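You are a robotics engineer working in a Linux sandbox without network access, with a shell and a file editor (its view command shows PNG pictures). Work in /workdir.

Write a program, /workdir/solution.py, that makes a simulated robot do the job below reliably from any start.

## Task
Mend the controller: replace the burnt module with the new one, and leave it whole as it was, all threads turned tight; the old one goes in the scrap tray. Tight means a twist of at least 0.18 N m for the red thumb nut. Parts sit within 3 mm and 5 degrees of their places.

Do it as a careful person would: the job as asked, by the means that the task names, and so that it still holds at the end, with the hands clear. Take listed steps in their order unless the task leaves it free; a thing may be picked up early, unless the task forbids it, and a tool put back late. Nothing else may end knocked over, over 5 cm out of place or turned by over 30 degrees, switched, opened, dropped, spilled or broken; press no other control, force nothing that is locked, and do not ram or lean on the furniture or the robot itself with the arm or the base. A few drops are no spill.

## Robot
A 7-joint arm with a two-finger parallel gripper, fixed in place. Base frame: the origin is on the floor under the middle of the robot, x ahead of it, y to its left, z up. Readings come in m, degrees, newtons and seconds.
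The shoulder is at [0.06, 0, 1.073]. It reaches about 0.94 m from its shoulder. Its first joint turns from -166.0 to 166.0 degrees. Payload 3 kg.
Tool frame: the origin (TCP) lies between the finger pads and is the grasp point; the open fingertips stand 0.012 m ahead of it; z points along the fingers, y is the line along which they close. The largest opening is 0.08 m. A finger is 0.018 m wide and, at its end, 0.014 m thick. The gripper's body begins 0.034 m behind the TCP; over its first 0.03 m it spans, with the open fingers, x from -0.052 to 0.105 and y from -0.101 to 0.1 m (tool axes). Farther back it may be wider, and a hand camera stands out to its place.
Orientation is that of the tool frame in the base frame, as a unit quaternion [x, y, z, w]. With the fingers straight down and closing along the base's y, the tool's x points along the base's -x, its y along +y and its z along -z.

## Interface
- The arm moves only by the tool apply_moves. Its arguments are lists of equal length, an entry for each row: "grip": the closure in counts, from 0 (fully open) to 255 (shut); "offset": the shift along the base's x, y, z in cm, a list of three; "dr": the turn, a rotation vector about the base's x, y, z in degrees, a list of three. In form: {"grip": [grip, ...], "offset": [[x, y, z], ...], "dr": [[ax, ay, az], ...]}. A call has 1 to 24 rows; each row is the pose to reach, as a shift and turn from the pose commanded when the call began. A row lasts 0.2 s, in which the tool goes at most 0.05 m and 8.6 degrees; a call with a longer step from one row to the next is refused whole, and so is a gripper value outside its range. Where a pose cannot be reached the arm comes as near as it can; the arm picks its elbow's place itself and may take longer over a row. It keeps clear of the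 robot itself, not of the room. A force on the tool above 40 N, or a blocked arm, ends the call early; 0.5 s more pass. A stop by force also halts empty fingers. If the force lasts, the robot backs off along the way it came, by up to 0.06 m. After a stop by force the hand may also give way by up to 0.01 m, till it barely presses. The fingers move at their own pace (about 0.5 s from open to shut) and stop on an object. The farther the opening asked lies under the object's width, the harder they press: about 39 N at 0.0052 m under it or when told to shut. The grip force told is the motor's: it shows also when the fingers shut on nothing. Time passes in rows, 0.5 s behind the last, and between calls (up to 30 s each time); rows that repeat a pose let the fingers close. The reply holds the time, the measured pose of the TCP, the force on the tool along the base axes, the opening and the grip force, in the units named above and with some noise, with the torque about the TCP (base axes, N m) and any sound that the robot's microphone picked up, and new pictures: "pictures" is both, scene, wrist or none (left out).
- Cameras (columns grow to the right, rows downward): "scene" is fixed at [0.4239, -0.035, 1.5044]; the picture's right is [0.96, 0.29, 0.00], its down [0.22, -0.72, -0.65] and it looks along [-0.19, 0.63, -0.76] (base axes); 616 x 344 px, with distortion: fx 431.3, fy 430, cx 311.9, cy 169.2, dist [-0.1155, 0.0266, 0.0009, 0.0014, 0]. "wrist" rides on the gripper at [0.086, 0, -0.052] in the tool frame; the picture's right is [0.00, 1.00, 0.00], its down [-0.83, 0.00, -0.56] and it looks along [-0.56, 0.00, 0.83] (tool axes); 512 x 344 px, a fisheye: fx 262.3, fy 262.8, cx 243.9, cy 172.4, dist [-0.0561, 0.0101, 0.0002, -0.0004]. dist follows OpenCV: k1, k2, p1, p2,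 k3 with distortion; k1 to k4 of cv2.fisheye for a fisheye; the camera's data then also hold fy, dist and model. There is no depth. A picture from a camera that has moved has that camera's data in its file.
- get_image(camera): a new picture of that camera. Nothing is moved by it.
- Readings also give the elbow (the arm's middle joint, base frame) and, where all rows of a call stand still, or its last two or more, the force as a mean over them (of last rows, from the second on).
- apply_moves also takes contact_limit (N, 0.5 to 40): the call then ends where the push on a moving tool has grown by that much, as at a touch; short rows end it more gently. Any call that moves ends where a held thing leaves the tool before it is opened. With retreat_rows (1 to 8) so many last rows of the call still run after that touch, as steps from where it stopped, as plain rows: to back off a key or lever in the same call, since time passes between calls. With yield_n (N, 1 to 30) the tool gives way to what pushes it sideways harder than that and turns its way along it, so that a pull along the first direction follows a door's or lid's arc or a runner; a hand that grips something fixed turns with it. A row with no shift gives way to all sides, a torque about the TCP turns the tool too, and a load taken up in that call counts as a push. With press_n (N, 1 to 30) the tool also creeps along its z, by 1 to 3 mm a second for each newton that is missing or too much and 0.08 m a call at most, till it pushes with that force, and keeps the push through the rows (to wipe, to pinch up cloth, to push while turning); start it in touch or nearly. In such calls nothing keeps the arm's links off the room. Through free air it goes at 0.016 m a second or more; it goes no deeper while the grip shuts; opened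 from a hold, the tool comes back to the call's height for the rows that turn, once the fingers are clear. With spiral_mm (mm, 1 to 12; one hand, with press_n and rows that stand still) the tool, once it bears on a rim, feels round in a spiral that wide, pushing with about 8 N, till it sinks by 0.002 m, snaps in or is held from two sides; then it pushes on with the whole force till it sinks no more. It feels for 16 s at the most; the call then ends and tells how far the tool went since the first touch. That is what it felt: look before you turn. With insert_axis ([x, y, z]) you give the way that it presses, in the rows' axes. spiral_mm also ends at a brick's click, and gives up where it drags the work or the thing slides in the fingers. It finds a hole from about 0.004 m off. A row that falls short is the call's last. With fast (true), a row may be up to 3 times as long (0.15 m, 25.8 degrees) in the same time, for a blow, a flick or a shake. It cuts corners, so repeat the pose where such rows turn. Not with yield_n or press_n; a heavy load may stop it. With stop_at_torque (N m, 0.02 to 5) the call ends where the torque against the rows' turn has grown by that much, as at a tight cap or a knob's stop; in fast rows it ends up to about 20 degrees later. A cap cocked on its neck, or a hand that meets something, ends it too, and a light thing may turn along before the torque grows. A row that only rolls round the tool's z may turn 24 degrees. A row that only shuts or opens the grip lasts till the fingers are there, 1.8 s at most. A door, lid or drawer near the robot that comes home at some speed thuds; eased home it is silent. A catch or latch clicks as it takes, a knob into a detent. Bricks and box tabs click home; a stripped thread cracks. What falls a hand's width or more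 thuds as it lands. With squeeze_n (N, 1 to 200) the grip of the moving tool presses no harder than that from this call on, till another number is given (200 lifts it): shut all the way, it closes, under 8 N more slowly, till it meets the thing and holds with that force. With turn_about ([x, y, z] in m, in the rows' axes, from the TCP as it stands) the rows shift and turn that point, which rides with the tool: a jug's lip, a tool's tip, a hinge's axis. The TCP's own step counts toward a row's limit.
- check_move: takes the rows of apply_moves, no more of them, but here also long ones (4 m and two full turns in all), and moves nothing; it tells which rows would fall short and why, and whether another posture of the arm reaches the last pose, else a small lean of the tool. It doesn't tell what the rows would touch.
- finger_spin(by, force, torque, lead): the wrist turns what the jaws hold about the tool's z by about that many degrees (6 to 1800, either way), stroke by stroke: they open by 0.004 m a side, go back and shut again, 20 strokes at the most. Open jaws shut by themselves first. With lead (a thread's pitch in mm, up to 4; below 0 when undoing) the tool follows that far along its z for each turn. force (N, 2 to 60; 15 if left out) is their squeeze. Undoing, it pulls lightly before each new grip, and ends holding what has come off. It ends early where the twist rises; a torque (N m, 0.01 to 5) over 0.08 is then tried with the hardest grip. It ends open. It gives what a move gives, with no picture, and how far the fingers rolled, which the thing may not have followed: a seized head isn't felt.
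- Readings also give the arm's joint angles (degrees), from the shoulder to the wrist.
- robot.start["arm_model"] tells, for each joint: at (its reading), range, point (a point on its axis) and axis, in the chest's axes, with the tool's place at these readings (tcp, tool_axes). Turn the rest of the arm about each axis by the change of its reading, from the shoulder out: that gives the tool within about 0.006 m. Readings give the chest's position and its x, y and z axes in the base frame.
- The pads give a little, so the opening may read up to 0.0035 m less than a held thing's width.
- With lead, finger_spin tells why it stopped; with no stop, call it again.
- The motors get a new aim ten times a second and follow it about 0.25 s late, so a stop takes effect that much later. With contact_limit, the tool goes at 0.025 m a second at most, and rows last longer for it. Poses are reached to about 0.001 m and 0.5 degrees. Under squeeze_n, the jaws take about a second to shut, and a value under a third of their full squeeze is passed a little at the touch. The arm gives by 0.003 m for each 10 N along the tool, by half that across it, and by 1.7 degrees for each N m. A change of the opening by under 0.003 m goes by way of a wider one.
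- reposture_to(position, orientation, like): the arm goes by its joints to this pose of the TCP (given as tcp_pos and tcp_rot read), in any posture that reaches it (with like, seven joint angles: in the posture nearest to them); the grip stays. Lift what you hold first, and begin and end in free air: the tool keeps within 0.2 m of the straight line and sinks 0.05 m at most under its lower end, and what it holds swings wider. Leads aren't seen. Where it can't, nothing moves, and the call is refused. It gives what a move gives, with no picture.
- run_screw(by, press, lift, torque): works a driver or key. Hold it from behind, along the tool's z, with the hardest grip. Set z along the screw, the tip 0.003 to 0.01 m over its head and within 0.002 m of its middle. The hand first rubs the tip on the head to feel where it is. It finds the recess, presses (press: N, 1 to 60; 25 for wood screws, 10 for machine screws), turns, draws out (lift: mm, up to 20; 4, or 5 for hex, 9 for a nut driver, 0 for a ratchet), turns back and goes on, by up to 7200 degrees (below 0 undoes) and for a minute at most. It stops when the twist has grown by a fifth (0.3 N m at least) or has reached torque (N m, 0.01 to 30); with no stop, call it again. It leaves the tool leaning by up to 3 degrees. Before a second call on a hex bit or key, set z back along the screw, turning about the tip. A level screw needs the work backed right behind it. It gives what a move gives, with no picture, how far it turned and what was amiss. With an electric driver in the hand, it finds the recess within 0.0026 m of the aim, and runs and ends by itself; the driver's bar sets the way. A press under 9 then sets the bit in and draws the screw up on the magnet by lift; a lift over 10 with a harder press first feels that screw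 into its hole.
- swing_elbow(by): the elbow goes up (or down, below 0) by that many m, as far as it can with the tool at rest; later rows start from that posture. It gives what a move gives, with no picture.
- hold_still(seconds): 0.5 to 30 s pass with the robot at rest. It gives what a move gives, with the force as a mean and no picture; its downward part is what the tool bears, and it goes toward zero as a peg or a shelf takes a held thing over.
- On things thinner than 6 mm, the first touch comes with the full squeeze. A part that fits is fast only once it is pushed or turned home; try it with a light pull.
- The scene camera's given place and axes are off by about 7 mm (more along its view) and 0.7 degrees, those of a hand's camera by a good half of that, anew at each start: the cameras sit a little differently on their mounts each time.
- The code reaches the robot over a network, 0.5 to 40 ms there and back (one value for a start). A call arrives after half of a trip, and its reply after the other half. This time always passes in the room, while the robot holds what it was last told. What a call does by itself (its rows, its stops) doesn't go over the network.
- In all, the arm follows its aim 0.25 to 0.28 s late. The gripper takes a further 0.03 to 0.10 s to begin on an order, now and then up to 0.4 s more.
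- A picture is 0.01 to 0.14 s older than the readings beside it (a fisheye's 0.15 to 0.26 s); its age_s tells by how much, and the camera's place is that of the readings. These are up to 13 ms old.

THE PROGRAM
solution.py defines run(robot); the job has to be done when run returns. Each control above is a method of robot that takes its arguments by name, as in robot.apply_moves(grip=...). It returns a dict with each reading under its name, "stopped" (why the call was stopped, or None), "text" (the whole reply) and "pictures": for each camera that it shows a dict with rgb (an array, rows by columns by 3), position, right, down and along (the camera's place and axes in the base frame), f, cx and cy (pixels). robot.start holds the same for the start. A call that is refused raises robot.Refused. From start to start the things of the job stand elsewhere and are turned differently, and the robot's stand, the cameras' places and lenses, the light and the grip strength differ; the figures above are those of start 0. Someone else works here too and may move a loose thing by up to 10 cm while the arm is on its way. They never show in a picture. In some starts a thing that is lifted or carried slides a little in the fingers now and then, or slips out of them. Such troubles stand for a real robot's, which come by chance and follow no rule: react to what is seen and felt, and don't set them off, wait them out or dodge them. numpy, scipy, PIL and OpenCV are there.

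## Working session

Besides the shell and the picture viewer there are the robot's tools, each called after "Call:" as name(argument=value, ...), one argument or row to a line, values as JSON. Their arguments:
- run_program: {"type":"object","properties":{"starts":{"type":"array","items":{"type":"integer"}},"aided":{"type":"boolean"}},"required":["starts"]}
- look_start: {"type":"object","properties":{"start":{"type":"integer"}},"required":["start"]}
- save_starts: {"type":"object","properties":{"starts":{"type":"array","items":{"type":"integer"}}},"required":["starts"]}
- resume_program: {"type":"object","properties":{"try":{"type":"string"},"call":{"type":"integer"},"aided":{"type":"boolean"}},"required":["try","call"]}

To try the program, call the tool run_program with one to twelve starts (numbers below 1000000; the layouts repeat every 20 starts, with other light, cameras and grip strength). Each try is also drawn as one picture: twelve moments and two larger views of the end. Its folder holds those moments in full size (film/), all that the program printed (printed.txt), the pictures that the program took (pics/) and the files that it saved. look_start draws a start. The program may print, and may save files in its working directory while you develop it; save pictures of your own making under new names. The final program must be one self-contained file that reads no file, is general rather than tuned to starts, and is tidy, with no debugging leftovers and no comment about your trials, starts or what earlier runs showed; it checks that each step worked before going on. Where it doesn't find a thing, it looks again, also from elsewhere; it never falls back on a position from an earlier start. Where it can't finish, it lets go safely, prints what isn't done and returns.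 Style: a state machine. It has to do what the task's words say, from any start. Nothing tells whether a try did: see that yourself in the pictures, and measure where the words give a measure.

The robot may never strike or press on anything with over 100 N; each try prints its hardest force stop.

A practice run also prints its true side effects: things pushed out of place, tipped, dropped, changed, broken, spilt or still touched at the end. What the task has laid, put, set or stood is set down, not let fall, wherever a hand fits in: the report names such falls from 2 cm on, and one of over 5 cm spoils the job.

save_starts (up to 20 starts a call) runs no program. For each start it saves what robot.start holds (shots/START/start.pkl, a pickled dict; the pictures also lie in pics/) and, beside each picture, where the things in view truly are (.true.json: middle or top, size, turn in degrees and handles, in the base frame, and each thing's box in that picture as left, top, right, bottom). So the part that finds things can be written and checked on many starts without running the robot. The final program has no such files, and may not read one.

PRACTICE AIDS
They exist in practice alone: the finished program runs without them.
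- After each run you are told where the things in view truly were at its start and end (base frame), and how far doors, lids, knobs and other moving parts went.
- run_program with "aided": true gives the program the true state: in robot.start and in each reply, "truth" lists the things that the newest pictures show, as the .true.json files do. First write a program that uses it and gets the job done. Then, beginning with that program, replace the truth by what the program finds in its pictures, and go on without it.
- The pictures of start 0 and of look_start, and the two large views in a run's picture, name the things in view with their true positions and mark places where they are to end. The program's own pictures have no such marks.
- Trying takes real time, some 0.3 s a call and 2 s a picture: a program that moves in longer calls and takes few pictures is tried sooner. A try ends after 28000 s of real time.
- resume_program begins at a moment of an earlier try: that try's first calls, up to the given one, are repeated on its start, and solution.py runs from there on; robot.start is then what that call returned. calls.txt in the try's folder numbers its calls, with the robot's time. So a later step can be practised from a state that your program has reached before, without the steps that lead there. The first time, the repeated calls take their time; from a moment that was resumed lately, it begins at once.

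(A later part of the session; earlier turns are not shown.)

```bash
cd /workdir && cat src/e_bench.py src/f_plan.py
```

```text
# ------------------------------------------------------------------------------------------- bench

class Thing:
    """Something on the bench, and where it is believed to be. `lies` are the ways that it can lie,
    each with the turns to try, and `faces` the ways up that have the same outline."""

    portable, freedom = False, slack(0.01, 0.0003, 0.1, 10)
    lies, faces = [(np.eye(3), range(0, 180, 10))], [Pose()]
    least_share, view_count, view_height = 0.5, 2, 0.15

    def __init__(self, name):
        self.name, self.pose, self.seen = name, None, False

    def boxes(self):
        return [Box(self.pose, *self.bounds)]


class Block(Thing):
    shape, bounds = BLOCK, ([-0.115, -0.05, -BLOCK_HEIGHT], [0.115, 0.05, 0])
    lies = [(np.eye(3), range(-6, 7, 3))]
    view_height = 0.13


class Pad(Thing):
    shape, bounds = PAD, (-PAD.half, PAD.half)


class Tray(Thing):
    shape, bounds = TRAY, (-TRAY.half, TRAY.half)
    floor = -0.0085

    def boxes(self):
        x, y, z = TRAY.half + 0.001
        walls = [Box(self.pose, [s * (x - 0.006), -y, -z], [s * x, y, z]) for s in (-1, 1)]
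        return walls + [Box(self.pose, [-x, s * (y - 0.006), -z], [x, s * y, z]) for s in (-1, 1)]

    def holds(self, part):
        return np.all(np.abs(self.pose.local(part.pose.p)) < TRAY.half - [0.012, 0.012, -0.002])


class Part(Thing):
    """A thing that the robot handles. It looks the same again when turned by its `period`.
    `tip_levels` are the heights for the fingertips, from the point that is gripped."""

    portable, freedom = True, slack(0.005, 0.004, 8, 10)
    faces = [Pose(), Pose(R=turn(X, 180))]
    least_share, view_height = 0.62, 0.09
    touch_force, colourful, period = 3.5, True, 360

    @property
    def tilt(self):
        return angle_between(self.pose.R[:, 2], Z)

    @cached_property
    def hull(self):
        return np.vstack([offset.at(shape.points) for shape, offset in self.detail])

    def squared(self, hold):
        """A hold after the closing pads have centred the part and turned it square to themselves."""
        k = np.abs(hold.R[1]).argmax()
        return Pose(hold.p * [1, 0, 1], swing(hold.R[:, k], np.sign(hold.R[1, k]) * Y) @ hold.R)


class Grip(NamedTuple):
    """A way to close the fingers on a part, with the least and the greatest width that they may meet."""

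    point: np.ndarray
    closing: np.ndarray
    least: float
    most: float
    skew: float = 0.0


class Nut(Part):
    shape, detail, bounds = NUT, NUT_DETAIL, ([-0.012, -0.012, -0.0104], [0.012, 0.012, 0.0046])
    period, tip_levels = 15, (-0.007, -0.0045, -0.003)
    threaded = tight = False

    @property
    def lies(self):
        tipped = [(turn(X, tilt), range(0, 360, 30)) for tilt in (35, 70)] + [(turn(X, 90), range(0, 180, 30))]
        return [(np.eye(3), [0])] + ([] if self.threaded else tipped)

    @property
    def freedom(self):
        return slack(0.005, 0.004, 0.5 if self.threaded else 8, 10)

    def squared(self, hold):
        return Pose(hold.p * [1, 0, 1], swing(hold.R[:, 2], hold.R[:, 2] * [1, 0, 1]) @ hold.R)

    def grips(self):
        axis = self.pose.R[:, 2]
        ways = [turn(Z, yaw) @ X for yaw in range(0, 360, 15)] if abs(axis[2]) > 0.95 else [Z, -Z]
        return [Grip(self.pose.p, unit(np.cross(axis, way)), 0.0255, 0.0255) for way in ways]


class Bar(Part):
    shape, detail, bounds = BAR, BAR_DETAIL, (-BAR.half, BAR.half)
    freedom, faces = slack(0.005, 0.004, 2, 3), [Pose()]
    lies = [(turn(Y, pitch) @ turn(X, roll), range(-12, 13, 3)) for pitch in range(-24, 25, 4) for roll in (0, 90)]
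    least_share, view_height = 0.55, 0.11
    tip_levels, touch_force = (-0.0035,), 7

    def grips(self):
        across = unit(np.cross(Z, self.pose.R[:, 0]))
        width = 2 * np.abs(across @ self.pose.R) @ BAR.half
        return [Grip(self.pose.at([side * 0.025, 0, 0]), -side * across, 0.010, width) for side in (-1, 1)]


class Module(Part):
    shape, detail, bounds = MODULE, MODULE_DETAIL, ([-0.013, -0.021, -MODULE_Z], [0.013, 0.021, 0.016])
    lies = [(np.eye(3), range(0, 180, 15))] + [(lie, range(0, 360, 15)) for lie in (turn(Y, 93), turn(X, 100))]
    view_count, tip_levels, colourful = 3, (-0.0055, 0.0), False

    def grips(self):
        half = MODULE.half if self.tilt < 30 else np.array([0.014, 0.021, 0.012])
        grips = []
        for k, side, skew in itertools.product((0, 1), (-1, 1), (0, 12, -12, 24, -24)):
            if abs(self.pose.R[2, k]) < 0.6:
                closing = turn(Z, skew) @ unit(side * self.pose.R[:, k] * [1, 1, 0])
                grips.append(Grip(self.pose.at([0, 0, 0.002]), closing, 2 * MODULE.half[k], 2 * np.abs(closing @ self.pose.R) @ half, skew))
        return grips


class Bench:
    """All that is known of the things on the bench."""

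    def __init__(self):
        self.block, self.tray, self.pad = Block("controller"), Tray("scrap tray"), Pad("foam pad")
        self.nuts, self.bar = [Nut("thumb nut"), Nut("thumb nut")], Bar("clamp bar")
        self.burnt, self.new = Module("burnt module"), Module("new module")
        self.parts = self.nuts + [self.bar, self.burnt, self.new]
        self.socket_x = None
        self.chart_frame, self.bare, self.clutter = Pose(), np.zeros(MAP_SIZE), np.zeros(MAP_SIZE)

    @property
    def frame(self):
        return self.block.pose

    @property
    def level(self):
        return self.frame.p[2] - BLOCK_HEIGHT

    def neighbours(self):
        """The poses of the modules that stay in their sockets."""
        return [self.frame * Pose([x, 0, MODULE_Z]) for x in SOCKET_X if x != self.socket_x]

    def boxes(self, *but):
        """Boxes round everything on the bench but the given things."""
        things = [self.block, self.tray, self.pad] + self.parts
        boxes = [box for thing in things if thing.pose is not None and thing not in but for box in thing.boxes()]
        boxes += [Box(self.frame, [x - 0.0045, -0.0045, 0], [x + 0.0045, 0.0045, STUD_TOP]) for x in (-STUD_X, STUD_X)]
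        boxes += [Box(pose, *Module.bounds) for pose in self.neighbours()]
        return boxes + [Box(self.frame, [-0.0685, -0.0255, 0], [0.0685, 0.0255, 0.005])]

    def on_block(self, pose):
        x, y, z = self.frame.local(pose.p)
        return abs(x) < 0.12 and abs(y) < 0.055 and z > 0.002

    def screens(self, thing):
        return [] if thing is self.block else self.boxes(thing)

    def may_lie_at(self, thing, point):
        """Whether the place is free for a part, and something could bear it there."""
        if not thing.portable:
            return True
        solids = self.block.boxes() + [MODULE.box(pose) for pose in self.neighbours()]
        solids += [part.shape.box(part.pose) for part in self.parts if part.seen and part is not thing]
        if min(box.distance(point) for box in solids) < thing.shape.half.min() - 0.0025:
            return False
        height = point[2] - self.level
        if self.on_block(Pose(point)):
            return height < BLOCK_HEIGHT + 0.06
        return 0 < height < 0.045 and self.lookup(self.clutter, point[None])[0] < 0.05

    def credit(self, part, pose):
        """Counts for a pose at which the part is known to have been left, and against one that sinks into its support."""
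        gap = np.ones(6) if part.pose is None else part.pose.gap_to(pose)
        as_left = np.linalg.norm(gap[:3]) < 0.003 and np.linalg.norm(gap[3:5]) < 0.3
        hull = pose.at(part.hull)
        sunk = -min(hull[:, 2].min() - self.level, self.block.boxes()[0].distance(hull).min())
        return 0.22 * as_left - 60 * max(0, sunk - 0.002)

    def recognise(self, thing, guess, views):
        """The thing's pose near a guess, trying each way that it can lie; and how well it matches."""
        pieces, screens = [(thing.shape, Pose())], self.screens(thing)

        def judge(pose, freedom):
            pose, share = fit(pieces, pose, views, screens, freedom)
            extra = detail_match(thing.detail, pose, views, screens) - 0.45 + self.credit(thing, pose) if thing.portable else 0
            return pose, (share + extra) * self.may_lie_at(thing, pose.p), extra

        def attempt(pose):
            return max((judge(pose * face, thing.freedom) for face in thing.faces), key=lambda found: found[2])

        best = attempt(guess)
        if best[1] < 0.85:
            span = np.arange(-0.015, 0.016, 0.003)
            shifts = lattice(span, span, np.arange(-0.012, 0.013, 0.006) if thing.portable else [0])
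            poses = [guess] + [Pose(guess.p, turn(Z, guess.yaw + yaw) @ lie) for lie, yaws in thing.lies for yaw in yaws]
            for found in map(attempt, best_matches(pieces, poses, shifts, views, screens, 6)):
                if found[1] > best[1] + 0.03:
                    best = found
        axis = best[0].R[:, 2]
        if thing.portable and abs(axis[2]) > np.cos(np.radians(8)):
            level = judge(Pose(best[0].p, swing(axis, np.sign(axis[2]) * Z) @ best[0].R), slack(0.005, 0.004, 0.01, 10))
            if level[1] > best[1] - 0.1:
                return level[0], max(level[1], best[1])
        return best[:2]

    def shift_block(self, pose):
        """The controller was seen at a new pose; what lies on it has gone along."""
        for part in self.parts:
            if part.pose is not None and self.on_block(part.pose):
                part.pose = pose * self.frame.inverse() * part.pose
        self.block.pose = pose

    def chart(self, views):
        """Maps the bare mat. What hides it at the back counts as a steep slope behind the controller,
        where the leaflet leans, and as a wall farther out."""
        self.chart_frame = self.frame
        mats = [view.mat.astype(np.float32) for view in views]
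        share, _ = overhead_map(views, mats, self.boxes(), self.frame, -BLOCK_HEIGHT)
        self.bare = CELL * ndimage.distance_transform_edt(ndimage.binary_closing(share > 0.3))
        flats = [view.mat | (view.channels["warm"] < np.median(view.channels["warm"][view.mat]) - 0.15) for view in views]
        share, known = overhead_map(views, [flat.astype(np.float32) for flat in flats], self.boxes(), self.frame, -BLOCK_HEIGHT)
        heap = (share < 0.15) & (MAP_Y > 0.055) & ((known > 0) | (MAP_Y > 0.15))
        heap = ndimage.binary_opening(np.pad(heap, 20, mode="edge"), np.ones((13, 13)))[20:-20, 20:-20]
        steepness = np.where(np.abs(MAP_X) < 0.30, 1.7, 5.0)[:, None]
        self.clutter = ndimage.maximum_filter(steepness * CELL * np.cumsum(heap, axis=1), (7, 3))

    def lookup(self, chart, points):
        local = self.chart_frame.local(points)
        return ndimage.map_coordinates(chart, [(local[:, 0] - MAP_X[0]) / CELL, (local[:, 1] - MAP_Y[0]) / CELL], order=1, mode="nearest")

    def room(self, points, *but):
        """How far each point is from the bench and from all things but the given ones."""
        height = points[:, 2] - self.level
        heap = self.lookup(self.clutter, points)
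        room = np.where(heap > 0.002, 0.5 * (height - heap), height)
        low = height < 0.12
        if low.any():
            room[low] = np.min([room[low]] + [box.distance(points[low]) for box in self.boxes(*but)], axis=0)
        return room

    def hand_room(self, tool, opening, *but):
        points, margins = hand_skin(round(opening, 3))
        return np.min(self.room(tool.at(points), *but) - margins)


# ---------------------------------------------------------------------------------------- planning

LEANS = (0, 3, -3, 7, -7, 14, -14, 22, -22, 30, -30, 38, -38)


class Site:
    """Where a part is to go: its seat in the frame of a base, and how deep it sinks in to get there."""

    def __init__(self, base, seat, depth=0.0, turns=None):
        self.base, self.seat, self.depth, self.turns = base, seat, depth, turns

    def options(self, part, hold):
        """Poses of the part in the base's frame, each with a cost."""
        return [(0.0, self.seat * Pose(R=R)) for R in self.turns or part.symmetries]


class Rest(Site):
    """A bare spot of the mat, where a part is set down as nearly upright as may be for a better grip."""

    def options(self, part, hold):
        up = hold.R[:, 2]
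        upright = np.degrees(np.arctan2(up[0], -up[2]))
        options = []
        for lean, yaw in itertools.product((upright,) + LEANS, range(0, 360, 30)):
            R = turn(Z, yaw) @ DOWN @ turn(Y, -lean) @ hold.R
            tilt = angle_between(R[:, 2], Z)
            if abs(lean) <= 40 and tilt < angle_between(part.pose.R[:, 2], Z) + 3:
                askew = min(abs(wrap(Pose(R=R @ same).yaw)) for same in part.symmetries) if tilt < 5 else 0
                lowest = part.corners(Pose(R=R))[:, 2].min()
                options.append((tilt / 3 + askew / 45, Pose(self.seat.p - lowest * Z, R)))
        return options


class Planner:
    """Chooses poses of the hand that the arm can take and that keep clear of things."""

    def __init__(self, arm, bench):
        self.arm, self.bench = arm, bench
        self.shunned = []

    def strain(self, tool):
        """A cost for leaning, for stretching, for turning the camera away from the controller's front,
        and for coming near a pose that has led to trouble."""
        if not self.arm.can_take(tool):
            return np.inf
        gaps = [tool.gap_to(other) for other in self.shunned]
        troubles = sum(np.linalg.norm(gap[:3]) < 0.05 and np.linalg.norm(gap[3:]) < 0.5 for gap in gaps)
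        return (angle_between(tool.R[:, 2], -Z) / 10 + 200 * max(0, self.arm.overreach(tool) + 0.008)
                + abs(wrap(heading(tool) - self.bench.frame.yaw - 90)) / 180 + 1.5 * troubles)

    def crowding(self, tool, opening, part):
        """A cost for coming close to things at this pose and on the way down to it."""
        room = min(self.bench.hand_room(tool.shifted(up * Z), opening, part) for up in (0, 0.008, 0.02))
        return np.inf if room < -0.001 else 800 * max(0, 0.003 - room)

    @staticmethod
    def cheapest(options, further_cost, limit=np.inf):
        """The option with the least total of its listed cost and a further one that is slow to find."""
        best = None
        for cost, option in sorted(options, key=lambda entry: entry[0]):
            if cost >= limit:
                break
            cost += further_cost(option, limit - cost)
            if cost < limit:
                best, limit = option, cost
        return (np.inf if best is None else limit), best

    def placing(self, part, hold, opening, site, limit=np.inf):
        """The best pose for the held part at a site, in the frame of the site's base: (cost, pose)."""
        def tool(seat):
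            return site.base.pose * seat * hold.inverse()

        options = [(cost + self.strain(tool(seat)), seat) for cost, seat in site.options(part, hold)]
        return self.cheapest(options, lambda seat, _: self.crowding(tool(seat), opening, part), limit)

    def grasp(self, part, site):
        """The best way to take a part so that it can go to a site: the tool's pose and opening; or None."""
        options = []
        for (point, closing, width), lean, (rank, tips) in itertools.product(part.grips(), LEANS, enumerate(part.tip_levels)):
            down = unit(closing * closing[2] - Z)
            axis = turn(closing, lean) @ down
            ahead = 0.006 * np.cos(np.radians(lean)) + 0.009 * abs(np.sin(np.radians(lean)))
            tool = Pose(point - 0.006 * axis - (tips + ahead) * down, np.column_stack([np.cross(closing, axis), closing, axis]))
            options.append((self.strain(tool) + 1.5 * rank, (tool, width + 0.010)))

        def further_cost(option, limit):
            tool, opening = option
            cost = self.crowding(tool, opening, part)
            return cost if cost >= limit else cost + self.placing(part, tool.inverse() * part.pose, opening, site, limit - cost)[0]

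        return self.cheapest(options, further_cost)[1]

    def over_stud(self, point):
        """The most upright pose with the tool at a point that the arm can reach."""
        outward = unit((point - self.arm.shoulder) * [1, 1, 0])
        poses = [pointing(point, self.bench.frame.yaw + 90, np.tan(np.radians(lean)) * outward - Z) for lean in np.arange(0, 10, 0.5)]
        return next((pose for pose in poses if self.arm.overreach(pose) <= 0), poses[-1])

    def rest(self):
        """A site on the mat with room all round, near the robot; or None."""
        spots = lattice(np.arange(-0.26, 0.23, 0.02), np.arange(-0.22, 0.12, 0.02), [-BLOCK_HEIGHT])
        points = self.bench.frame.at(spots)
        bare = self.bench.lookup(self.bench.bare, points)
        room = np.min([box.distance(points + 0.055 * Z) for box in self.bench.boxes()], axis=0)
        beyond = np.array([self.arm.overreach(pointing(point, 0)) for point in points])
        merit = 2 * np.minimum(bare, 0.05) + np.minimum(room, 0.11) - np.maximum(beyond + 0.06, 0)
        merit -= 0.4 * np.maximum(spots[:, 1] + 0.08, 0) + 0.5 * np.maximum(np.abs(spots[:, 0]) - 0.2, 0)
        merit[bare < 0.028] = -np.inf
        return Rest(self.bench.block, Pose(spots[merit.argmax()])) if np.isfinite(merit.max()) else None

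    def lookouts(self, thing, point, count, yaws=None):
        """Poses from which the camera sees a thing at a point well, from different sides."""
        spots = point + lattice(*([-h, 0, h] for h in np.minimum(thing.shape.half, 0.015)))
        screens = self.bench.boxes(thing)
        options = []
        for yaw in self.bench.frame.yaw + 90 + np.arange(0, 360, 20) if yaws is None else yaws:
            for height in thing.view_height + np.arange(0, 0.13, 0.02):
                tool = self.arm.within_reach(pointing(point + height * Z, yaw))
                if self.arm.can_take(tool) and self.bench.hand_room(tool, FULL_OPENING) > 0.02:
                    seen = 1 - hidden(screens, tool.at(self.arm.lens.p), spots).mean()
                    options.append((seen - 0.3 * self.strain(tool) - 2 * height, tool))
                    break
        chosen = []
        while options and len(chosen) < count:
            apart = [min([80] + [abs(wrap(heading(tool) - heading(other))) for other in chosen]) for _, tool in options]
            chosen.append(options.pop(np.argmax([merit + gap / 120 for (merit, _), gap in zip(options, apart)]))[1])
        chosen.sort(key=self.arm.roll)
        here = self.arm.roll(self.arm.tool)
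        return chosen[::-1] if chosen and here > (self.arm.roll(chosen[0]) + self.arm.roll(chosen[-1])) / 2 else chosen

    def route(self, goal, load, hold):
        """Poses from here to the goal: straight, or else over the top at the least height that is clear."""
        start = self.arm.aim
        burden = np.zeros((0, 3)) if load is None else Box(hold, *load.bounds).skin(0.008)

        def room(tool):
            return min([self.bench.hand_room(tool, max(self.arm.opening, self.arm.gap), load)] + list(self.bench.room(tool.at(burden), load)))

        routes = []
        for top in [-np.inf] + list(max(start.p[2], goal.p[2]) + np.array([0, 0.015, 0.03, 0.05, 0.08, 0.12, 0.17])):
            a, b = (self.arm.within_reach(end.shifted((top - end.p[2]) * Z)) if top > end.p[2] else end for end in (start, goal))
            across = self.arm.path(a, b, 0.03)
            clear = min(room(tool) for tool in [a] + self.arm.path(a, b, 0.01))
            rise = [] if a is start else self.arm.path(start, a, 0.02)
            sink = [] if b is goal else self.arm.path(b, goal, 0.02)
            routes.append((clear, rise + rise[-1:] + across + across[-1:] * bool(sink) + sink))
            if clear > 0.012:
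                break
        return max(routes, key=lambda entry: entry[0])[1]
```

```bash
cd /workdir && cat src/g_skills.py
```

```text
# ------------------------------------------------------------------------------------------ skills

class Worker:
    """Looking, taking and placing, each checked."""

    def __init__(self, robot):
        self.arm, self.bench = Arm(robot), Bench()
        self.planner = Planner(self.arm, self.bench)
        self.mount = Pose()
        self.load = self.hold = self.hold_seen = None

    # Moving

    def check_load(self, stopped=None):
        """Notices that the carried part has left the fingers."""
        if self.load is not None:
            self.load.pose = self.arm.tool * self.hold
            if not self.arm.gripping or "left" in (stopped or ""):
                part, self.load = self.load, None
                part.seen = False
                raise Setback(f"the {part.name} slipped out of the fingers")

    def travel(self, goal):
        stopped = self.arm.follow(self.planner.route(goal, self.load, self.hold), rest=2)
        self.check_load(stopped)
        if stopped and np.linalg.norm(self.arm.tool.p - goal.p) > 0.02:
            self.planner.shunned.append(goal)
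            raise Setback(f"the arm stopped on its way: {stopped}")

    def feel(self, way, force, step=0.002):
        """Moves gently until something is touched. Tells whether that happened."""
        stopped = self.arm.shift(way, step, contact_limit=force)
        self.check_load(stopped)
        return stopped is not None

    def approach(self, goal, force):
        """Moves gently to a pose near other things."""
        for _ in range(2):
            stopped = self.arm.move(goal, 0.004, contact_limit=force)
            self.check_load(stopped)
            if not stopped or np.linalg.norm(self.arm.tool.p - goal.p) < 0.003:
                return
        self.planner.shunned.append(goal)
        self.rise(0.02)
        raise Setback("something is in the hand's way")

    def rise(self, height):
        self.check_load(self.arm.move(self.arm.within_reach(self.arm.aim.shifted(height * Z)), 0.015))

    # Looking

    def look(self):
        tool = self.arm.tool
        screens = finger_boxes(tool, self.arm.gap + 0.002, 0.002) + [palm_box(tool)]
        return View(self.arm.picture("wrist"), self.mount, screens)

    def look_from(self, poses):
        views = []
        for pose in poses:
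            self.travel(pose)
            views.append(self.look())
            views[-1].screens += self.load.boxes() if self.load else []
        return views

    def survey(self, wide=False):
        """Pictures of the bench round the controller."""
        frame = self.bench.frame
        aims = [(0.17, -0.10, 0), (0, 0, 0), (-0.17, -0.10, 0)]
        if wide:
            aims = [(-0.2, 0.02, -60), (-0.04, 0.03, -70), (0, -0.12, 0), (0.04, 0.03, 70), (0.22, 0.02, 60)]
        return self.look_from([self.arm.aimed_at(frame.at([x, y, 0]), frame.yaw + 90 + yaw, 0.27, 30) for x, y, yaw in aims])

    def follow_base(self, base, views):
        """Follows a small shift of the controller or the tray, and notices a large one."""
        screens = self.bench.boxes(base)
        if sum(len(view.outline(base.shape, base.pose, screens)[0]) for view in views) < 25:
            return
        pose, share = fit([(base.shape, Pose())], base.pose, views, screens, slack(0.001, 0.0001, 0.01, 0.5))
        if share >= base.least_share:
            self.believe(base, pose)
        elif share < base.least_share - 0.15:
            base.seen = False
            raise Setback(f"the {base.name} is no longer where it was")

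    def believe(self, thing, pose):
        if thing is self.bench.block:
            self.bench.shift_block(pose)
        thing.pose, thing.seen = pose, True

    def guesses(self, thing, views):
        """Likely poses of a thing in the pictures, the best first."""
        bench, screens = self.bench, self.bench.screens(thing)
        levels = (0.012 - BLOCK_HEIGHT, 0.012, 0.030) if thing.portable else (-BLOCK_HEIGHT - thing.bounds[0][2],)
        found = [entry for level in levels for entry in likely_poses(thing.shape, views, screens, bench.frame, level, 8)]
        found = [(contrast, pose) for contrast, pose in found if bench.may_lie_at(thing, pose.p)]
        ranked = []
        for contrast, pose in sorted(found, key=lambda entry: -entry[0])[:8]:
            if thing is bench.block and pose.R[:, 0] @ bench.frame.R[:, 0] < 0:
                pose = pose * Pose(R=turn(Z, 180))
            pose, share = bench.recognise(thing, pose, views)
            if all(np.linalg.norm(pose.p - other.p) > 0.02 or share > merit for merit, other in ranked):
                ranked.append((share, pose))
        return sorted(ranked, key=lambda entry: -entry[0])

    def inspect(self, thing, guess):
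        """Looks closely at a guessed pose. Tells whether the thing is there."""
        thing.seen = False
        views = self.look_from(self.planner.lookouts(thing, guess.p, thing.view_count))
        if not views:
            return False
        if thing is not self.bench.block and self.bench.on_block(guess):
            on_block = self.bench.frame.inverse() * guess
            self.follow_base(self.bench.block, views)
            guess = self.bench.frame * on_block
        pose, share = self.bench.recognise(thing, guess, views)
        if share < thing.least_share:
            return False
        self.believe(thing, self.facing(thing, pose, views) if thing is self.bench.new else pose)
        return True

    def facing(self, module, pose, views):
        """Tells a module's two ends apart by its tabs, looking along it if need be."""
        screens = self.bench.boxes(module)
        evidence = tab_evidence(pose, views, screens)
        if abs(evidence) < 0.4:
            views = views + self.look_from(self.planner.lookouts(module, pose.p, 2, pose.yaw + np.array([80, 100, -80, -100])))
            evidence = tab_evidence(pose, views, screens)
        return pose if evidence >= 0 else pose * Pose(R=turn(Z, 180))

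    def locate(self, thing):
        """Finds a thing: where it is believed to be, or else anywhere on the bench."""
        if thing.pose is not None and self.inspect(thing, thing.pose):
            return
        views = []
        for wide in (False, True):
            views += self.survey(wide)
            if any(self.inspect(thing, guess) for _, guess in self.guesses(thing, views)[:3]):
                return
        raise Setback(f"the {thing.name} was not found")

    # Handling

    def hold_in_view(self, expected):
        """How the held part lies in the fingers in a new picture, and that picture."""
        tool, view = self.arm.tool, self.look()
        seen, strength = find_in_hand(self.load, tool * expected, view, self.bench.boxes(self.load), tool.R)
        return (tool.inverse() * seen if strength > 0.3 else expected), view

    def take_hold(self, part, expected):
        """Records how the part lies in the closed fingers."""
        self.load, self.hold = part, part.squared(self.arm.tool.inverse() * expected)
        self.hold_seen, _ = self.hold_in_view(self.hold)
        if np.linalg.norm(self.hold_seen.p - self.hold.p) > 0.004 or angle_between(self.hold_seen.R[:, 2], self.hold.R[:, 2]) > 4:
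            self.hold = self.hold_seen

    def check_hold(self):
        """Follows a slide in the fingers, if a second picture from higher up bears it out. Gives the last picture."""
        for second in (False, True):
            if second:
                self.rise(0.015)
            seen, view = self.hold_in_view(self.hold_seen)
            shift = (seen.p - self.hold_seen.p) * [1, 0, 1]
            if np.linalg.norm(shift) < 0.0013 and angle_between(seen.R[:, 2], self.hold_seen.R[:, 2]) < 2.6:
                return view
        self.hold, self.hold_seen = Pose(self.hold.p + shift, seen.R @ self.hold_seen.R.T @ self.hold.R), seen
        self.check_load()
        return view

    def close_in(self, part, tool, opening):
        """Brings the open fingers round a part, with a last look on the way."""
        self.travel(self.arm.within_reach(tool.shifted(0.045 * Z)))
        self.arm.set_jaws(opening)
        views, screens = [self.look()], self.bench.boxes(part)
        if len(views[0].outline(part.shape, part.pose, screens)[0]) > 20:
            pose, share = fit([(part.shape, Pose())], part.pose, views, screens, slack(0.0005, 0.0001, 0.1, 1))
            if share < 0.25 or np.linalg.norm(pose.p - part.pose.p) > 0.003:
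                part.seen = False
                raise Setback(f"the {part.name} is no longer where it was")
        above = tool.shifted(-0.020 * tool.R[:, 2])
        for goal, within in ((above, 0.0012), (tool, 0.0007)):
            self.approach(goal, 6)
            self.arm.settle(goal, within)

    def take(self, part, site):
        """Picks a part up so that it can go to the site. False if there is no such grip."""
        grasp = self.planner.grasp(part, site)
        if grasp is None:
            return False
        tool, opening = grasp
        self.close_in(part, tool, opening)
        self.arm.set_jaws(0.0)
        if not self.arm.gripping or abs(self.arm.gap + 0.010 - opening) > 0.005:
            self.arm.set_jaws(opening)
            self.planner.shunned.append(tool)
            part.seen = False
            raise Setback(f"the fingers did not close on the {part.name}")
        self.take_hold(part, part.pose)
        self.lift()
        return True

    def lift(self):
        if self.feel(0.024 * Z, 12, 0.004):
            self.arm.shift(-0.003 * Z, 0.002, contact_limit=15)
            self.planner.shunned.append(self.arm.tool)
            self.bench.block.seen = False
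            raise Setback(f"the {self.release().name} is caught")
        self.check_hold()

    def release(self):
        part, self.load = self.load, None
        part.pose, part.seen = self.arm.tool * self.hold, False
        self.arm.set_jaws(min(self.arm.gap + 0.009, FULL_OPENING))
        return part

    def line_up(self, site):
        """Brings the carried part close over its site, looking at both on the way. Gives its seat, or None."""
        def over(height):
            return (site.base.pose * seat * self.hold.inverse()).shifted((site.depth + height) * Z)

        for _ in range(3):
            hold = self.hold
            _, seat = self.planner.placing(self.load, hold, self.arm.gap + 0.009, site)
            if seat is None:
                return None
            self.travel(over(0.030))
            self.follow_base(site.base, [self.check_hold()])
            if self.hold is hold:
                break
        self.approach(over(0.006), 8)
        self.follow_base(site.base, [self.look()])
        self.arm.settle(over(0.004), 0.0005 if site.depth else 0.0012, self.load.shape.half.max())
        self.check_load()
        return site.base.pose * seat

    def lower(self, site, seat, allowed):
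        """Lowers the carried part by touch, and works it in if it sticks. Tells whether it came down far enough."""
        def too_high():
            return (self.arm.tool * self.hold).p[2] - seat.p[2]

        for _ in range(3):
            before = too_high()
            touched = self.feel(-(before + 0.006) * Z, self.load.touch_force)
            if touched and (too_high() < allowed or before - too_high() < 0.001):
                break
        if site.depth and too_high() > allowed:
            self.arm.press_down(6)
        if site.depth and too_high() > max(allowed, site.depth - 0.003):
            self.arm.press_down(6, spiral_mm=4)
        self.check_load()
        return too_high() < allowed + 0.001

    def set_down(self, site):
        """Sets the carried part down at its site and lets go. False if it cannot go there as it is held."""
        for allowed in (0.0022, 0.0022) if site.depth else (0.004, 0.008, 0.013):
            seat = self.line_up(site)
            if seat is None:
                return False
            if self.lower(site, seat, allowed):
                self.release()
                return True
            self.rise(0.02)
        return False

    def carry(self, part, site):
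        """Takes a part to a site; or to a rest on the mat, if it needs another grip first."""
        if self.load is None:
            self.locate(part)
            if not self.take(part, site):
                site = self.resting_place()
                if not self.take(part, site):
                    raise Setback(f"there is no room to grip the {part.name}")
        if not self.set_down(site) and not self.set_down(self.resting_place()):
            raise Setback(f"there is no room to set the {part.name} down")
        self.withdraw()

    def resting_place(self):
        self.bench.chart(self.survey())
        site = self.planner.rest()
        if site is None:
            raise Setback("there is no bare spot on the mat")
        return site

    def withdraw(self):
        self.arm.shift(-0.022 * self.arm.tool.R[:, 2], 0.008)
        self.rise(0.02)
```

```bash
cd /workdir && cat src/h_job.py; cat dbg_tail.py; cat data_tail.py
```

```text
# --------------------------------------------------------------------------------------------- job

THREAD_PITCH_MM, TIGHT_TORQUE = 1.0, 0.27
PARKING_Y = -0.035
NUT_FOOT, NUT_START, NUT_ENTRY, NUT_GRIP_Z = 0.0104, 0.0058, 0.0042, 0.0505


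class State(Enum):
    FIND_CONTROLLER = "find the controller"
    SURVEY_BENCH = "look over the bench"
    FIND_THING = "find a thing"
    UNSCREW_NUT = "unscrew a thumb nut"
    PARK_NUT = "put a thumb nut aside"
    PARK_BAR = "put the clamp bar aside"
    SCRAP_MODULE = "put the burnt module in the scrap tray"
    FIT_MODULE = "fit the new module"
    LAY_BAR = "lay the clamp bar on its studs"
    START_NUT = "put a thumb nut on its stud"
    TIGHTEN_NUT = "tighten a thumb nut"
    CHECK_WORK = "check the work"
    DONE = "done"


class Repair(Worker):
    """The state machine. Each state does one step; what is then known of the parts decides the next."""

    MOST_STEPS, MOST_SETBACKS_IN_A_ROW = 110, 7

    def __init__(self, robot):
        super().__init__(robot)
        self.calibrated = self.surveyed = self.checked = False
        self.first_views = []
        self.actions = {
            State.FIND_CONTROLLER: self.find_controller, State.SURVEY_BENCH: self.survey_bench, State.FIND_THING: self.locate,
            State.UNSCREW_NUT: self.unscrew_nut, State.PARK_NUT: self.park_nut, State.PARK_BAR: self.park_bar,
            State.SCRAP_MODULE: self.scrap_module, State.FIT_MODULE: self.fit_module, State.LAY_BAR: self.lay_bar,
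            State.START_NUT: self.start_nut, State.TIGHTEN_NUT: self.tighten_nut, State.CHECK_WORK: self.check_work}

    def run(self):
        setbacks = 0
        for _ in range(self.MOST_STEPS):
            state, thing = self.next_state()
            if state is State.DONE:
                print("Done: the new module is in, both nuts are tight and the burnt module is in the tray.")
                return
            self.checked = False
            try:
                self.actions[state](thing)
                setbacks = setbacks if state in (State.SURVEY_BENCH, State.FIND_THING) else 0
            except (Setback, self.arm.robot.Refused) as trouble:
                print(f"Could not {state.value} this time: {trouble}.")
                setbacks, self.surveyed = setbacks + 1, self.load is not None
                if setbacks >= self.MOST_SETBACKS_IN_A_ROW:
                    break
        self.give_up()

    # What is where

    def sits_at(self, part, place, within, height, tilt):
        miss = self.bench.frame.local(part.pose.p) - place
        return part is not self.load and np.linalg.norm(miss[:2]) < within and abs(miss[2]) < height and part.tilt < tilt

    def stud_under(self, nut):
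        within, height = (0.008, 0.008) if nut.threaded else (0.003, 0.0052)
        return next((x for x in (-STUD_X, STUD_X) if self.sits_at(nut, [x, 0, NUT_Z + 0.003], within, height, 12)), None)

    def crossed(self, nut):
        """Whether a nut has run tight before reaching the bar."""
        return nut.tight and self.bench.frame.local(nut.pose.p)[2] > NUT_Z + 0.0025

    def parking_under(self, nut):
        return next((x for x in (-STUD_X, STUD_X) if self.sits_at(nut, [x, PARKING_Y, NUT_FOOT], 0.006, 0.003, 10)), None)

    def bar_at(self, place, within, height, tilt):
        askew = abs((self.bench.bar.pose.yaw - self.bench.frame.yaw + 90) % 180 - 90)
        return self.sits_at(self.bench.bar, place, within, height, tilt) and askew < 4

    def bar_on_studs(self):
        return self.bar_at([0, 0, BAR_Z], 0.003, 0.0022, 3)

    def bar_out_of_the_way(self):
        bar = self.bench.bar
        return self.bar_at([0, PARKING_Y, 0.020], 0.008, 0.004, 5) or (bar is not self.load and not self.bench.on_block(bar.pose))

    def burnt_in_tray(self):
        return self.bench.burnt is not self.load and self.bench.tray.holds(self.bench.burnt)

    def new_in_socket(self):
        new = self.bench.new
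        askew = abs(wrap(new.pose.yaw - self.bench.frame.yaw))
        return self.sits_at(new, [self.bench.socket_x, 0, MODULE_Z], 0.003, 0.0022, 6) and askew < 5

    def next_state(self):
        bench = self.bench
        if not self.calibrated:
            return State.FIND_CONTROLLER, None
        if not self.surveyed and bench.block.seen:
            return State.SURVEY_BENCH, None
        for thing in [bench.block, bench.tray] + bench.parts:
            if not thing.seen and thing is not self.load:
                return State.FIND_THING, thing
        nuts = sorted(bench.nuts, key=lambda nut: nut is not self.load)
        swapped = self.new_in_socket()
        for nut in nuts:
            nut.threaded = self.stud_under(nut) is not None
            nut.tight &= nut.threaded
            if nut.threaded and self.load is None and (self.crossed(nut) or not (swapped and self.bar_on_studs())):
                return State.UNSCREW_NUT, nut
        if not swapped and self.load not in (bench.burnt, bench.new):
            if not self.bar_out_of_the_way():
                loose = [nut for nut in nuts if self.parking_under(nut) is None]
                return (State.PARK_NUT, loose[0]) if loose and self.load is not bench.bar else (State.PARK_BAR, bench.bar)
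        if not self.burnt_in_tray() and self.load in (None, bench.burnt):
            return State.SCRAP_MODULE, bench.burnt
        if not swapped:
            return State.FIT_MODULE, bench.new
        if not self.bar_on_studs() and self.load in (None, bench.bar):
            return State.LAY_BAR, bench.bar
        for nut in sorted(nuts, key=lambda nut: (nut is not self.load, not nut.threaded)):
            if not nut.tight:
                return (State.TIGHTEN_NUT if nut.threaded else State.START_NUT), nut
        return (State.DONE if self.checked else State.CHECK_WORK), None

    # The states

    def sight_controller(self):
        """The controller's rough pose, from either camera, with the hand moved about if need be."""
        home = self.arm.tool
        for angle in (0, 35, -35, 70, -70):
            if angle:
                about = Pose(self.arm.shoulder, turn(Z, angle))
                self.arm.move(Pose(about.at(home.p - about.p), about.R @ home.R), rest=2)
            for camera in ("scene", "wrist"):
                pose = spot_controller(View(self.arm.picture(camera)), self.arm.shoulder)
                if pose is not None:
                    return pose
        raise Setback("it is not in sight")

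    def find_controller(self, _):
        bench, arm = self.bench, self.arm
        rough = self.sight_controller()
        arm.move(arm.aimed_at(rough.p, rough.yaw + 90, 0.32, 28), rest=2)
        views = [self.look()]
        frame = spot_controller(views[0], arm.shoulder)
        if frame is None:
            raise Setback("the hand's camera does not see it")
        self.assume_closed(frame)
        bench.chart(views)
        front = frame.yaw + 90
        poses = [arm.aimed_at(frame.p, front + yaw, distance, tilt) for yaw, distance, tilt in ((-70, 0.23, 34), (0, 0.20, 18), (80, 0.23, 34), (0, 0.18, 48))]
        poses += [arm.within_reach(pointing(frame.at([x, -0.005, 0.078]), front)) for x in (-0.07, 0.07)]
        views += self.look_from(poses)
        frame, self.mount, share = calibrate(WHOLE_CONTROLLER, frame, views, controller_screens(frame))
        if share < 0.6:
            raise Setback("its pictures do not agree")
        self.assume_closed(frame)
        warmth = [surface_warmth(frame * Pose([x, 0, MODULE_Z]), views, bench.bar.boxes()) for x in SOCKET_X]
        bench.socket_x = SOCKET_X[int(np.argmax(warmth))]
        self.believe(bench.burnt, frame * Pose([bench.socket_x, 0, MODULE_Z]))
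        self.first_views, self.calibrated = views[:5], True

    def survey_bench(self, _):
        bench = self.bench
        views, self.first_views = self.first_views + self.survey(), []
        self.follow_base(bench.block, views)
        for thing in (bench.tray, bench.pad) + (bench.new,) * (bench.new.pose is None):
            for share, pose in self.guesses(thing, views)[:1]:
                if share > thing.least_share:
                    thing.pose = pose
        bench.chart(views)
        self.surveyed = True

    def assume_closed(self, frame):
        bench = self.bench
        bench.block.pose, bench.block.seen = frame, True
        self.believe(bench.bar, frame * Pose([0, 0, BAR_Z]))
        for nut, x in zip(bench.nuts, (-STUD_X, STUD_X)):
            self.believe(nut, frame * Pose([x, 0, NUT_Z]))
            nut.threaded = True

    def enclose_nut(self, nut):
        """Sets the open fingers round a nut on its stud, on the stud's axis."""
        x, height = self.stud_under(nut), self.bench.frame.local(nut.pose.p)[2]
        if x is None:
            raise Setback("it is not on its stud")
        self.close_in(nut, self.planner.over_stud(self.bench.frame.at([x, 0, max(height, NUT_Z) + 0.005])), 0.040)

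    def unscrew_nut(self, nut):
        self.locate(nut)
        self.enclose_nut(nut)
        below = nut.pose.p - self.arm.tool.p
        nut.tight = nut.seen = False
        for attempt in range(7):
            harder = {"force": 20} if attempt < 4 else {"force": 35, "torque": 0.6}
            self.arm.spin(by=-1800, lead=-THREAD_PITCH_MM, **harder)
            if self.arm.gripping:
                nut.threaded = False
                self.take_hold(nut, Pose(self.arm.tool.p + below, nut.pose.R))
                self.hold = Pose([*self.hold.p[:2], self.hold_seen.p[2]], self.hold.R)
                self.lift()
                return
            if self.arm.tool.p[2] > self.bench.frame.p[2] + NUT_GRIP_Z + 0.002:
                self.move_to_height(NUT_GRIP_Z)
        self.withdraw()
        self.bench.block.seen = False
        raise Setback("it does not come off")

    def move_to_height(self, height):
        self.arm.shift((self.bench.frame.p[2] + height - self.arm.tool.p[2]) * Z, 0.002, contact_limit=6)

    def free_end(self, nut, taken):
        """The end of the controller nearest to a nut, of those that the other nut has not taken."""
        other = taken(next(other for other in self.bench.nuts if other is not nut))
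        return -other if other is not None else np.copysign(STUD_X, self.bench.frame.local(nut.pose.p)[0])

    def park_nut(self, nut):
        self.carry(nut, Site(self.bench.block, Pose([self.free_end(nut, self.parking_under), PARKING_Y, NUT_FOOT])))

    def park_bar(self, bar):
        self.carry(bar, Site(self.bench.block, Pose([0, PARKING_Y, 0.020])))

    def scrap_module(self, burnt):
        tray = self.bench.tray
        if self.load is None:
            self.locate(tray)
        turns = [turn(Z, yaw) for yaw in range(0, 360, 15)]
        self.carry(burnt, Site(tray, Pose([0, 0, tray.floor + MODULE_Z]), turns=turns))

    def fit_module(self, new):
        self.carry(new, Site(self.bench.block, Pose([self.bench.socket_x, 0, MODULE_Z]), 0.005))

    def lay_bar(self, bar):
        self.carry(bar, Site(self.bench.block, Pose([0, 0, BAR_Z]), STUD_TOP - BAR_Z + 0.005))

    def start_nut(self, nut):
        self.carry(nut, Site(self.bench.block, Pose([self.free_end(nut, self.stud_under), 0, NUT_Z + NUT_START]), NUT_ENTRY))

    def tighten_nut(self, nut):
        self.enclose_nut(nut)
        nut.pose = self.bench.frame * Pose([self.stud_under(nut), 0, NUT_Z])
        nut.seen = self.bench.block.seen = False
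        for _ in range(5):
            self.move_to_height(NUT_GRIP_Z)
            stopped = self.arm.spin(by=1800, lead=THREAD_PITCH_MM, force=20, torque=TIGHT_TORQUE)
            if stopped:
                break
        nut.tight = "torque" in stopped
        self.arm.set_jaws(0.045)
        self.withdraw()
        if not nut.tight:
            raise Setback("it did not come down tight on the bar")

    def check_work(self, _):
        self.locate(self.bench.tray)
        self.locate(self.bench.burnt)
        self.clear_hands()
        self.checked = True

    def clear_hands(self):
        frame = self.bench.frame
        self.travel(self.arm.aimed_at(frame.p, frame.yaw + 90, 0.3, 30))

    def give_up(self):
        state, _ = self.next_state()
        print(f"Not finished. The step that is due: {state.value}.")
        try:
            if self.load is not None and not self.set_down(self.resting_place()):
                raise Setback("no room")
        except (Setback, self.arm.robot.Refused):
            if self.load is not None:
                self.arm.shift(-0.3 * Z, 0.004, contact_limit=4)
                self.release()
        self.withdraw()
        self.rise(0.08)


def run(robot):
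    Repair(robot).run()


# ===== development harness (not part of the final program) =====
import pickle, time as _time, traceback
np.set_printoptions(precision=1, suppress=True, linewidth=250)
_T = {"truth": [], "n": 0, "job": None}
def log(*a):
    with open("log.txt", "a") as f: print(*a, file=f)
_SKIP = ('chest', 'elbow', 'tcp_', 'time', 'ft_f', 'torque:', 'finger_gap', 'grasp', 'joint angles', 'stops so', 'joints allow', 'mean force')
class Spy:
    def __init__(s, r): s.r = r; s.start = r.start; s.Refused = r.Refused
    def __getattr__(s, name):
        def call(**kw):
            rep = getattr(s.r, name)(**kw); job = _T["job"]
            if rep.get("truth"): _T["truth"] = rep["truth"]
            if name == "get_image":
                cam = kw["camera"]; P = dict(rep["pictures"][cam]); rd = job.arm.reading
                P.update(tcp_pos=rd["tcp_pos"], tcp_rot=rd["tcp_rot"], truth=rep.get("truth"), gap=rd["finger_gap"], mount=(job.mount.p, job.mount.R),
                         beliefs=[None if t.pose is None else (t.pose.p, t.pose.R) for t in [job.bench.block, job.bench.tray, job.bench.pad] + job.bench.parts], socket=job.bench.socket_x)
                pickle.dump(P, open("x%03d.pkl" % _T["n"], "wb")); log("      pic", _T["n"]); _T["n"] += 1
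            else:
                T = Pose(rep["tcp_pos"], Rotation.from_quat(rep["tcp_rot"]).as_matrix()); fr = job.bench.block.pose or Pose()
                extra = " | ".join(x for x in rep["text"].split("\n") if not x.startswith(_SKIP))
                opts = {k: v for k, v in kw.items() if k not in ("grip", "offset", "dr")}
                log("      %s t=%.0f" % (name[:5], rep["time"]), fr.local(T.p) * 1e3, "yaw %.1f lean %.1f" % (wrap(heading(T) - fr.yaw - 90), angle_between(T.R[:, 2], -Z)), "F", rep["ft_force"], "gap %.1f/%.0f" % (rep["finger_gap"] * 1e3, rep["grasp_force"]), "q7 %.0f" % rep["joint angles"][6], opts or "", extra[:170])
            return rep
        return call
_NAMES = {"thumb nut": ("red thumb nut", 0.0029), "clamp bar": ("clamp bar", 0), "burnt module": ("burnt module", -0.0021), "new module": ("new module", -0.0021), "scrap tray": ("scrap tray", 0), "foam pad": ("pink foam pad", 0), "controller": ("heater controller block", 0.003)}
def _versus(thing, pose):
    name, dz = _NAMES[thing.name]
    tr = [t for t in _T["truth"] if t["name"] == name and "centre" in t]
    fr = _T["job"].bench.frame
    out = "%s at %s yaw %.1f tilt %.1f" % (thing.name, fr.local(pose.p) * 1e3, wrap(pose.yaw - fr.yaw), angle_between(pose.R[:, 2], Z))
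    if tr:
        t = min(tr, key=lambda t: np.linalg.norm(t["centre"] - pose.p))
        out += " ERR %s dyaw %.1f true tilt %s" % ((pose.p - t["centre"] - dz * pose.R[:, 2]) @ fr.R * 1e3, wrap(pose.yaw - t["yaw"]), t.get("tilt"))
    return out
def _wrap(owner, name, after):
    old = getattr(owner, name) if not isinstance(owner, dict) else owner[name]
    def new(*a, **k):
        t = _time.time(); r = old(*a, **k); after(r, a, _time.time() - t); return r
    if isinstance(owner, dict): owner[name] = new
    else: setattr(owner, name, new)
_wrap(Bench, "recognise", lambda r, a, t: log("    recognise %.2f" % r[1], _versus(a[1], r[0]), "(%d views, %.1fs)" % (len(a[3]), t)))
_wrap(globals(), "calibrate", lambda r, a, t: log("  calibrate %.2f" % r[2], r[0].p * 1e3, "%.2f" % r[0].yaw, r[1].p * 1e3))
_wrap(globals(), "tab_evidence", lambda r, a, t: log("    tabs %.2f" % r))
_wrap(globals(), "find_in_hand", lambda r, a, t: log("    in hand %.2f" % r[1], "shift", (r[0].p - a[1].p) @ a[4] * 1e3, "pitch %.1f" % np.degrees(Rotation.from_matrix(r[0].R @ a[1].R.T).as_rotvec() @ a[4][:, 1]), _versus(_T["job"].load, r[0])))
_wrap(Worker, "check_hold", lambda r, a, t: log("    hold", a[0].hold.p * 1e3, _versus(a[0].load, a[0].load.pose)))
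_wrap(Worker, "inspect", lambda r, a, t: log("  inspect", r, _versus(a[1], a[1].pose) if r else a[1].name))
_wrap(Worker, "release", lambda r, a, t: log("  release", _versus(r, r.pose)))
_wrap(Planner, "grasp", lambda r, a, t: log("  grasp", a[1].name, type(a[2]).__name__, r and (a[0].bench.frame.local(r[0].p) * 1e3, "yaw %.0f lean %.0f open %.3f room %.1f" % (wrap(heading(r[0]) - a[0].bench.frame.yaw - 90), angle_between(r[0].R[:, 2], -Z), r[1], 1e3 * a[0].bench.hand_room(r[0], r[1], a[1]))), "%.1fs" % t))
_wrap(Repair, "next_state", lambda r, a, t: log("STATE t=%.0f" % a[0].arm.reading["time"], r[0].name, r[1] and r[1].name))
_fit = fit
def fit(pieces, pose, views, screens, freedom, *a, **k):
    r = _fit(pieces, pose, views, screens, freedom, *a, **k)
    if freedom[0] <= 0.001: log("    refit %.2f" % r[1], pieces[0][0].half * 2e3, (r[0].p - pose.p) @ _T["job"].bench.frame.R * 1e3, "%.2f" % wrap(r[0].yaw - pose.yaw))
    return r
_print = print
def print(*a, **k):
    _print(*a, **k)
    if "file" not in k: log("PRINT", *a)
def run(robot):
    job = _T["job"] = Repair(Spy(robot))
    try: job.run()
    except Exception:
        log(traceback.format_exc()); raise


# ===== drop data (not part of the final program) =====
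import os, re
def _true(name, near):
    c = [t for t in _T["truth"] if t["name"] == name and "centre" in t]
    return min(c, key=lambda t: np.linalg.norm(t["centre"] - near)) if c else None
def run(robot):
    log("CWD", os.getcwd())
    rng = np.random.default_rng(int(robot.start["pictures"]["scene"]["rgb"].sum()))
    job = _T["job"] = Repair(Spy(robot)); b, arm = job.bench, job.arm
    job.find_controller(None); job.survey_bench(None); job.locate(b.tray); job.locate(b.new)
    spot = b.frame.at(job.planner.rest().seat.p)
    def shoot(part, name):
        n0 = _T["n"]; job.survey(); arm.picture("scene")
        t = _true(name, spot)
        if t is None: return None
        job.look_from(job.planner.lookouts(part, np.array(t["centre"]), 3))
        t = _true(name, spot); log("CASE", name, n0, _T["n"], t); return t
    def drop(part):
        job.travel(pointing(spot + rng.uniform(0.04, 0.09) * Z, b.frame.yaw + 90 + rng.uniform(-50, 50), turn(b.frame.R[:, 0], -rng.uniform(0, 40)) @ -Z))
        job.load = None; part.pose = None; arm.set_jaws(0.07)
    def pick(t, width, turned):
        c = np.array(t["centre"]); c[2] = b.level + 0.0145
        yaw = min((t["yaw"] + turned + 90 * k for k in range(4)), key=lambda y: abs(wrap(y - b.frame.yaw - 90)))
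        job.travel(pointing(c + 0.05 * Z, yaw)); arm.set_jaws(width); arm.move(pointing(c, yaw), 0.006, contact_limit=10); arm.set_jaws(0); arm.shift(0.03 * Z)
    try:
        job.take(b.new, job.resting_place())
        for k in range(7):
            drop(b.new); t = shoot(b.new, "new module")
            if t is None: break
            if k < 6: pick(t, 0.065, 0)
        t0 = np.array(t["centre"]); b.new.pose = Pose(t0)
        spot = b.frame.at(job.resting_place().seat.p)
        nut = min(b.nuts, key=lambda n: np.linalg.norm(n.pose.p - arm.shoulder)); job.unscrew_nut(nut)
        for k in range(8):
            drop(nut); t = shoot(nut, "red thumb nut")
            if t is None or t["centre"][2] > b.level + 0.03: break
            pick(t, 0.05, 0)
    except Exception:
        log(traceback.format_exc())
```

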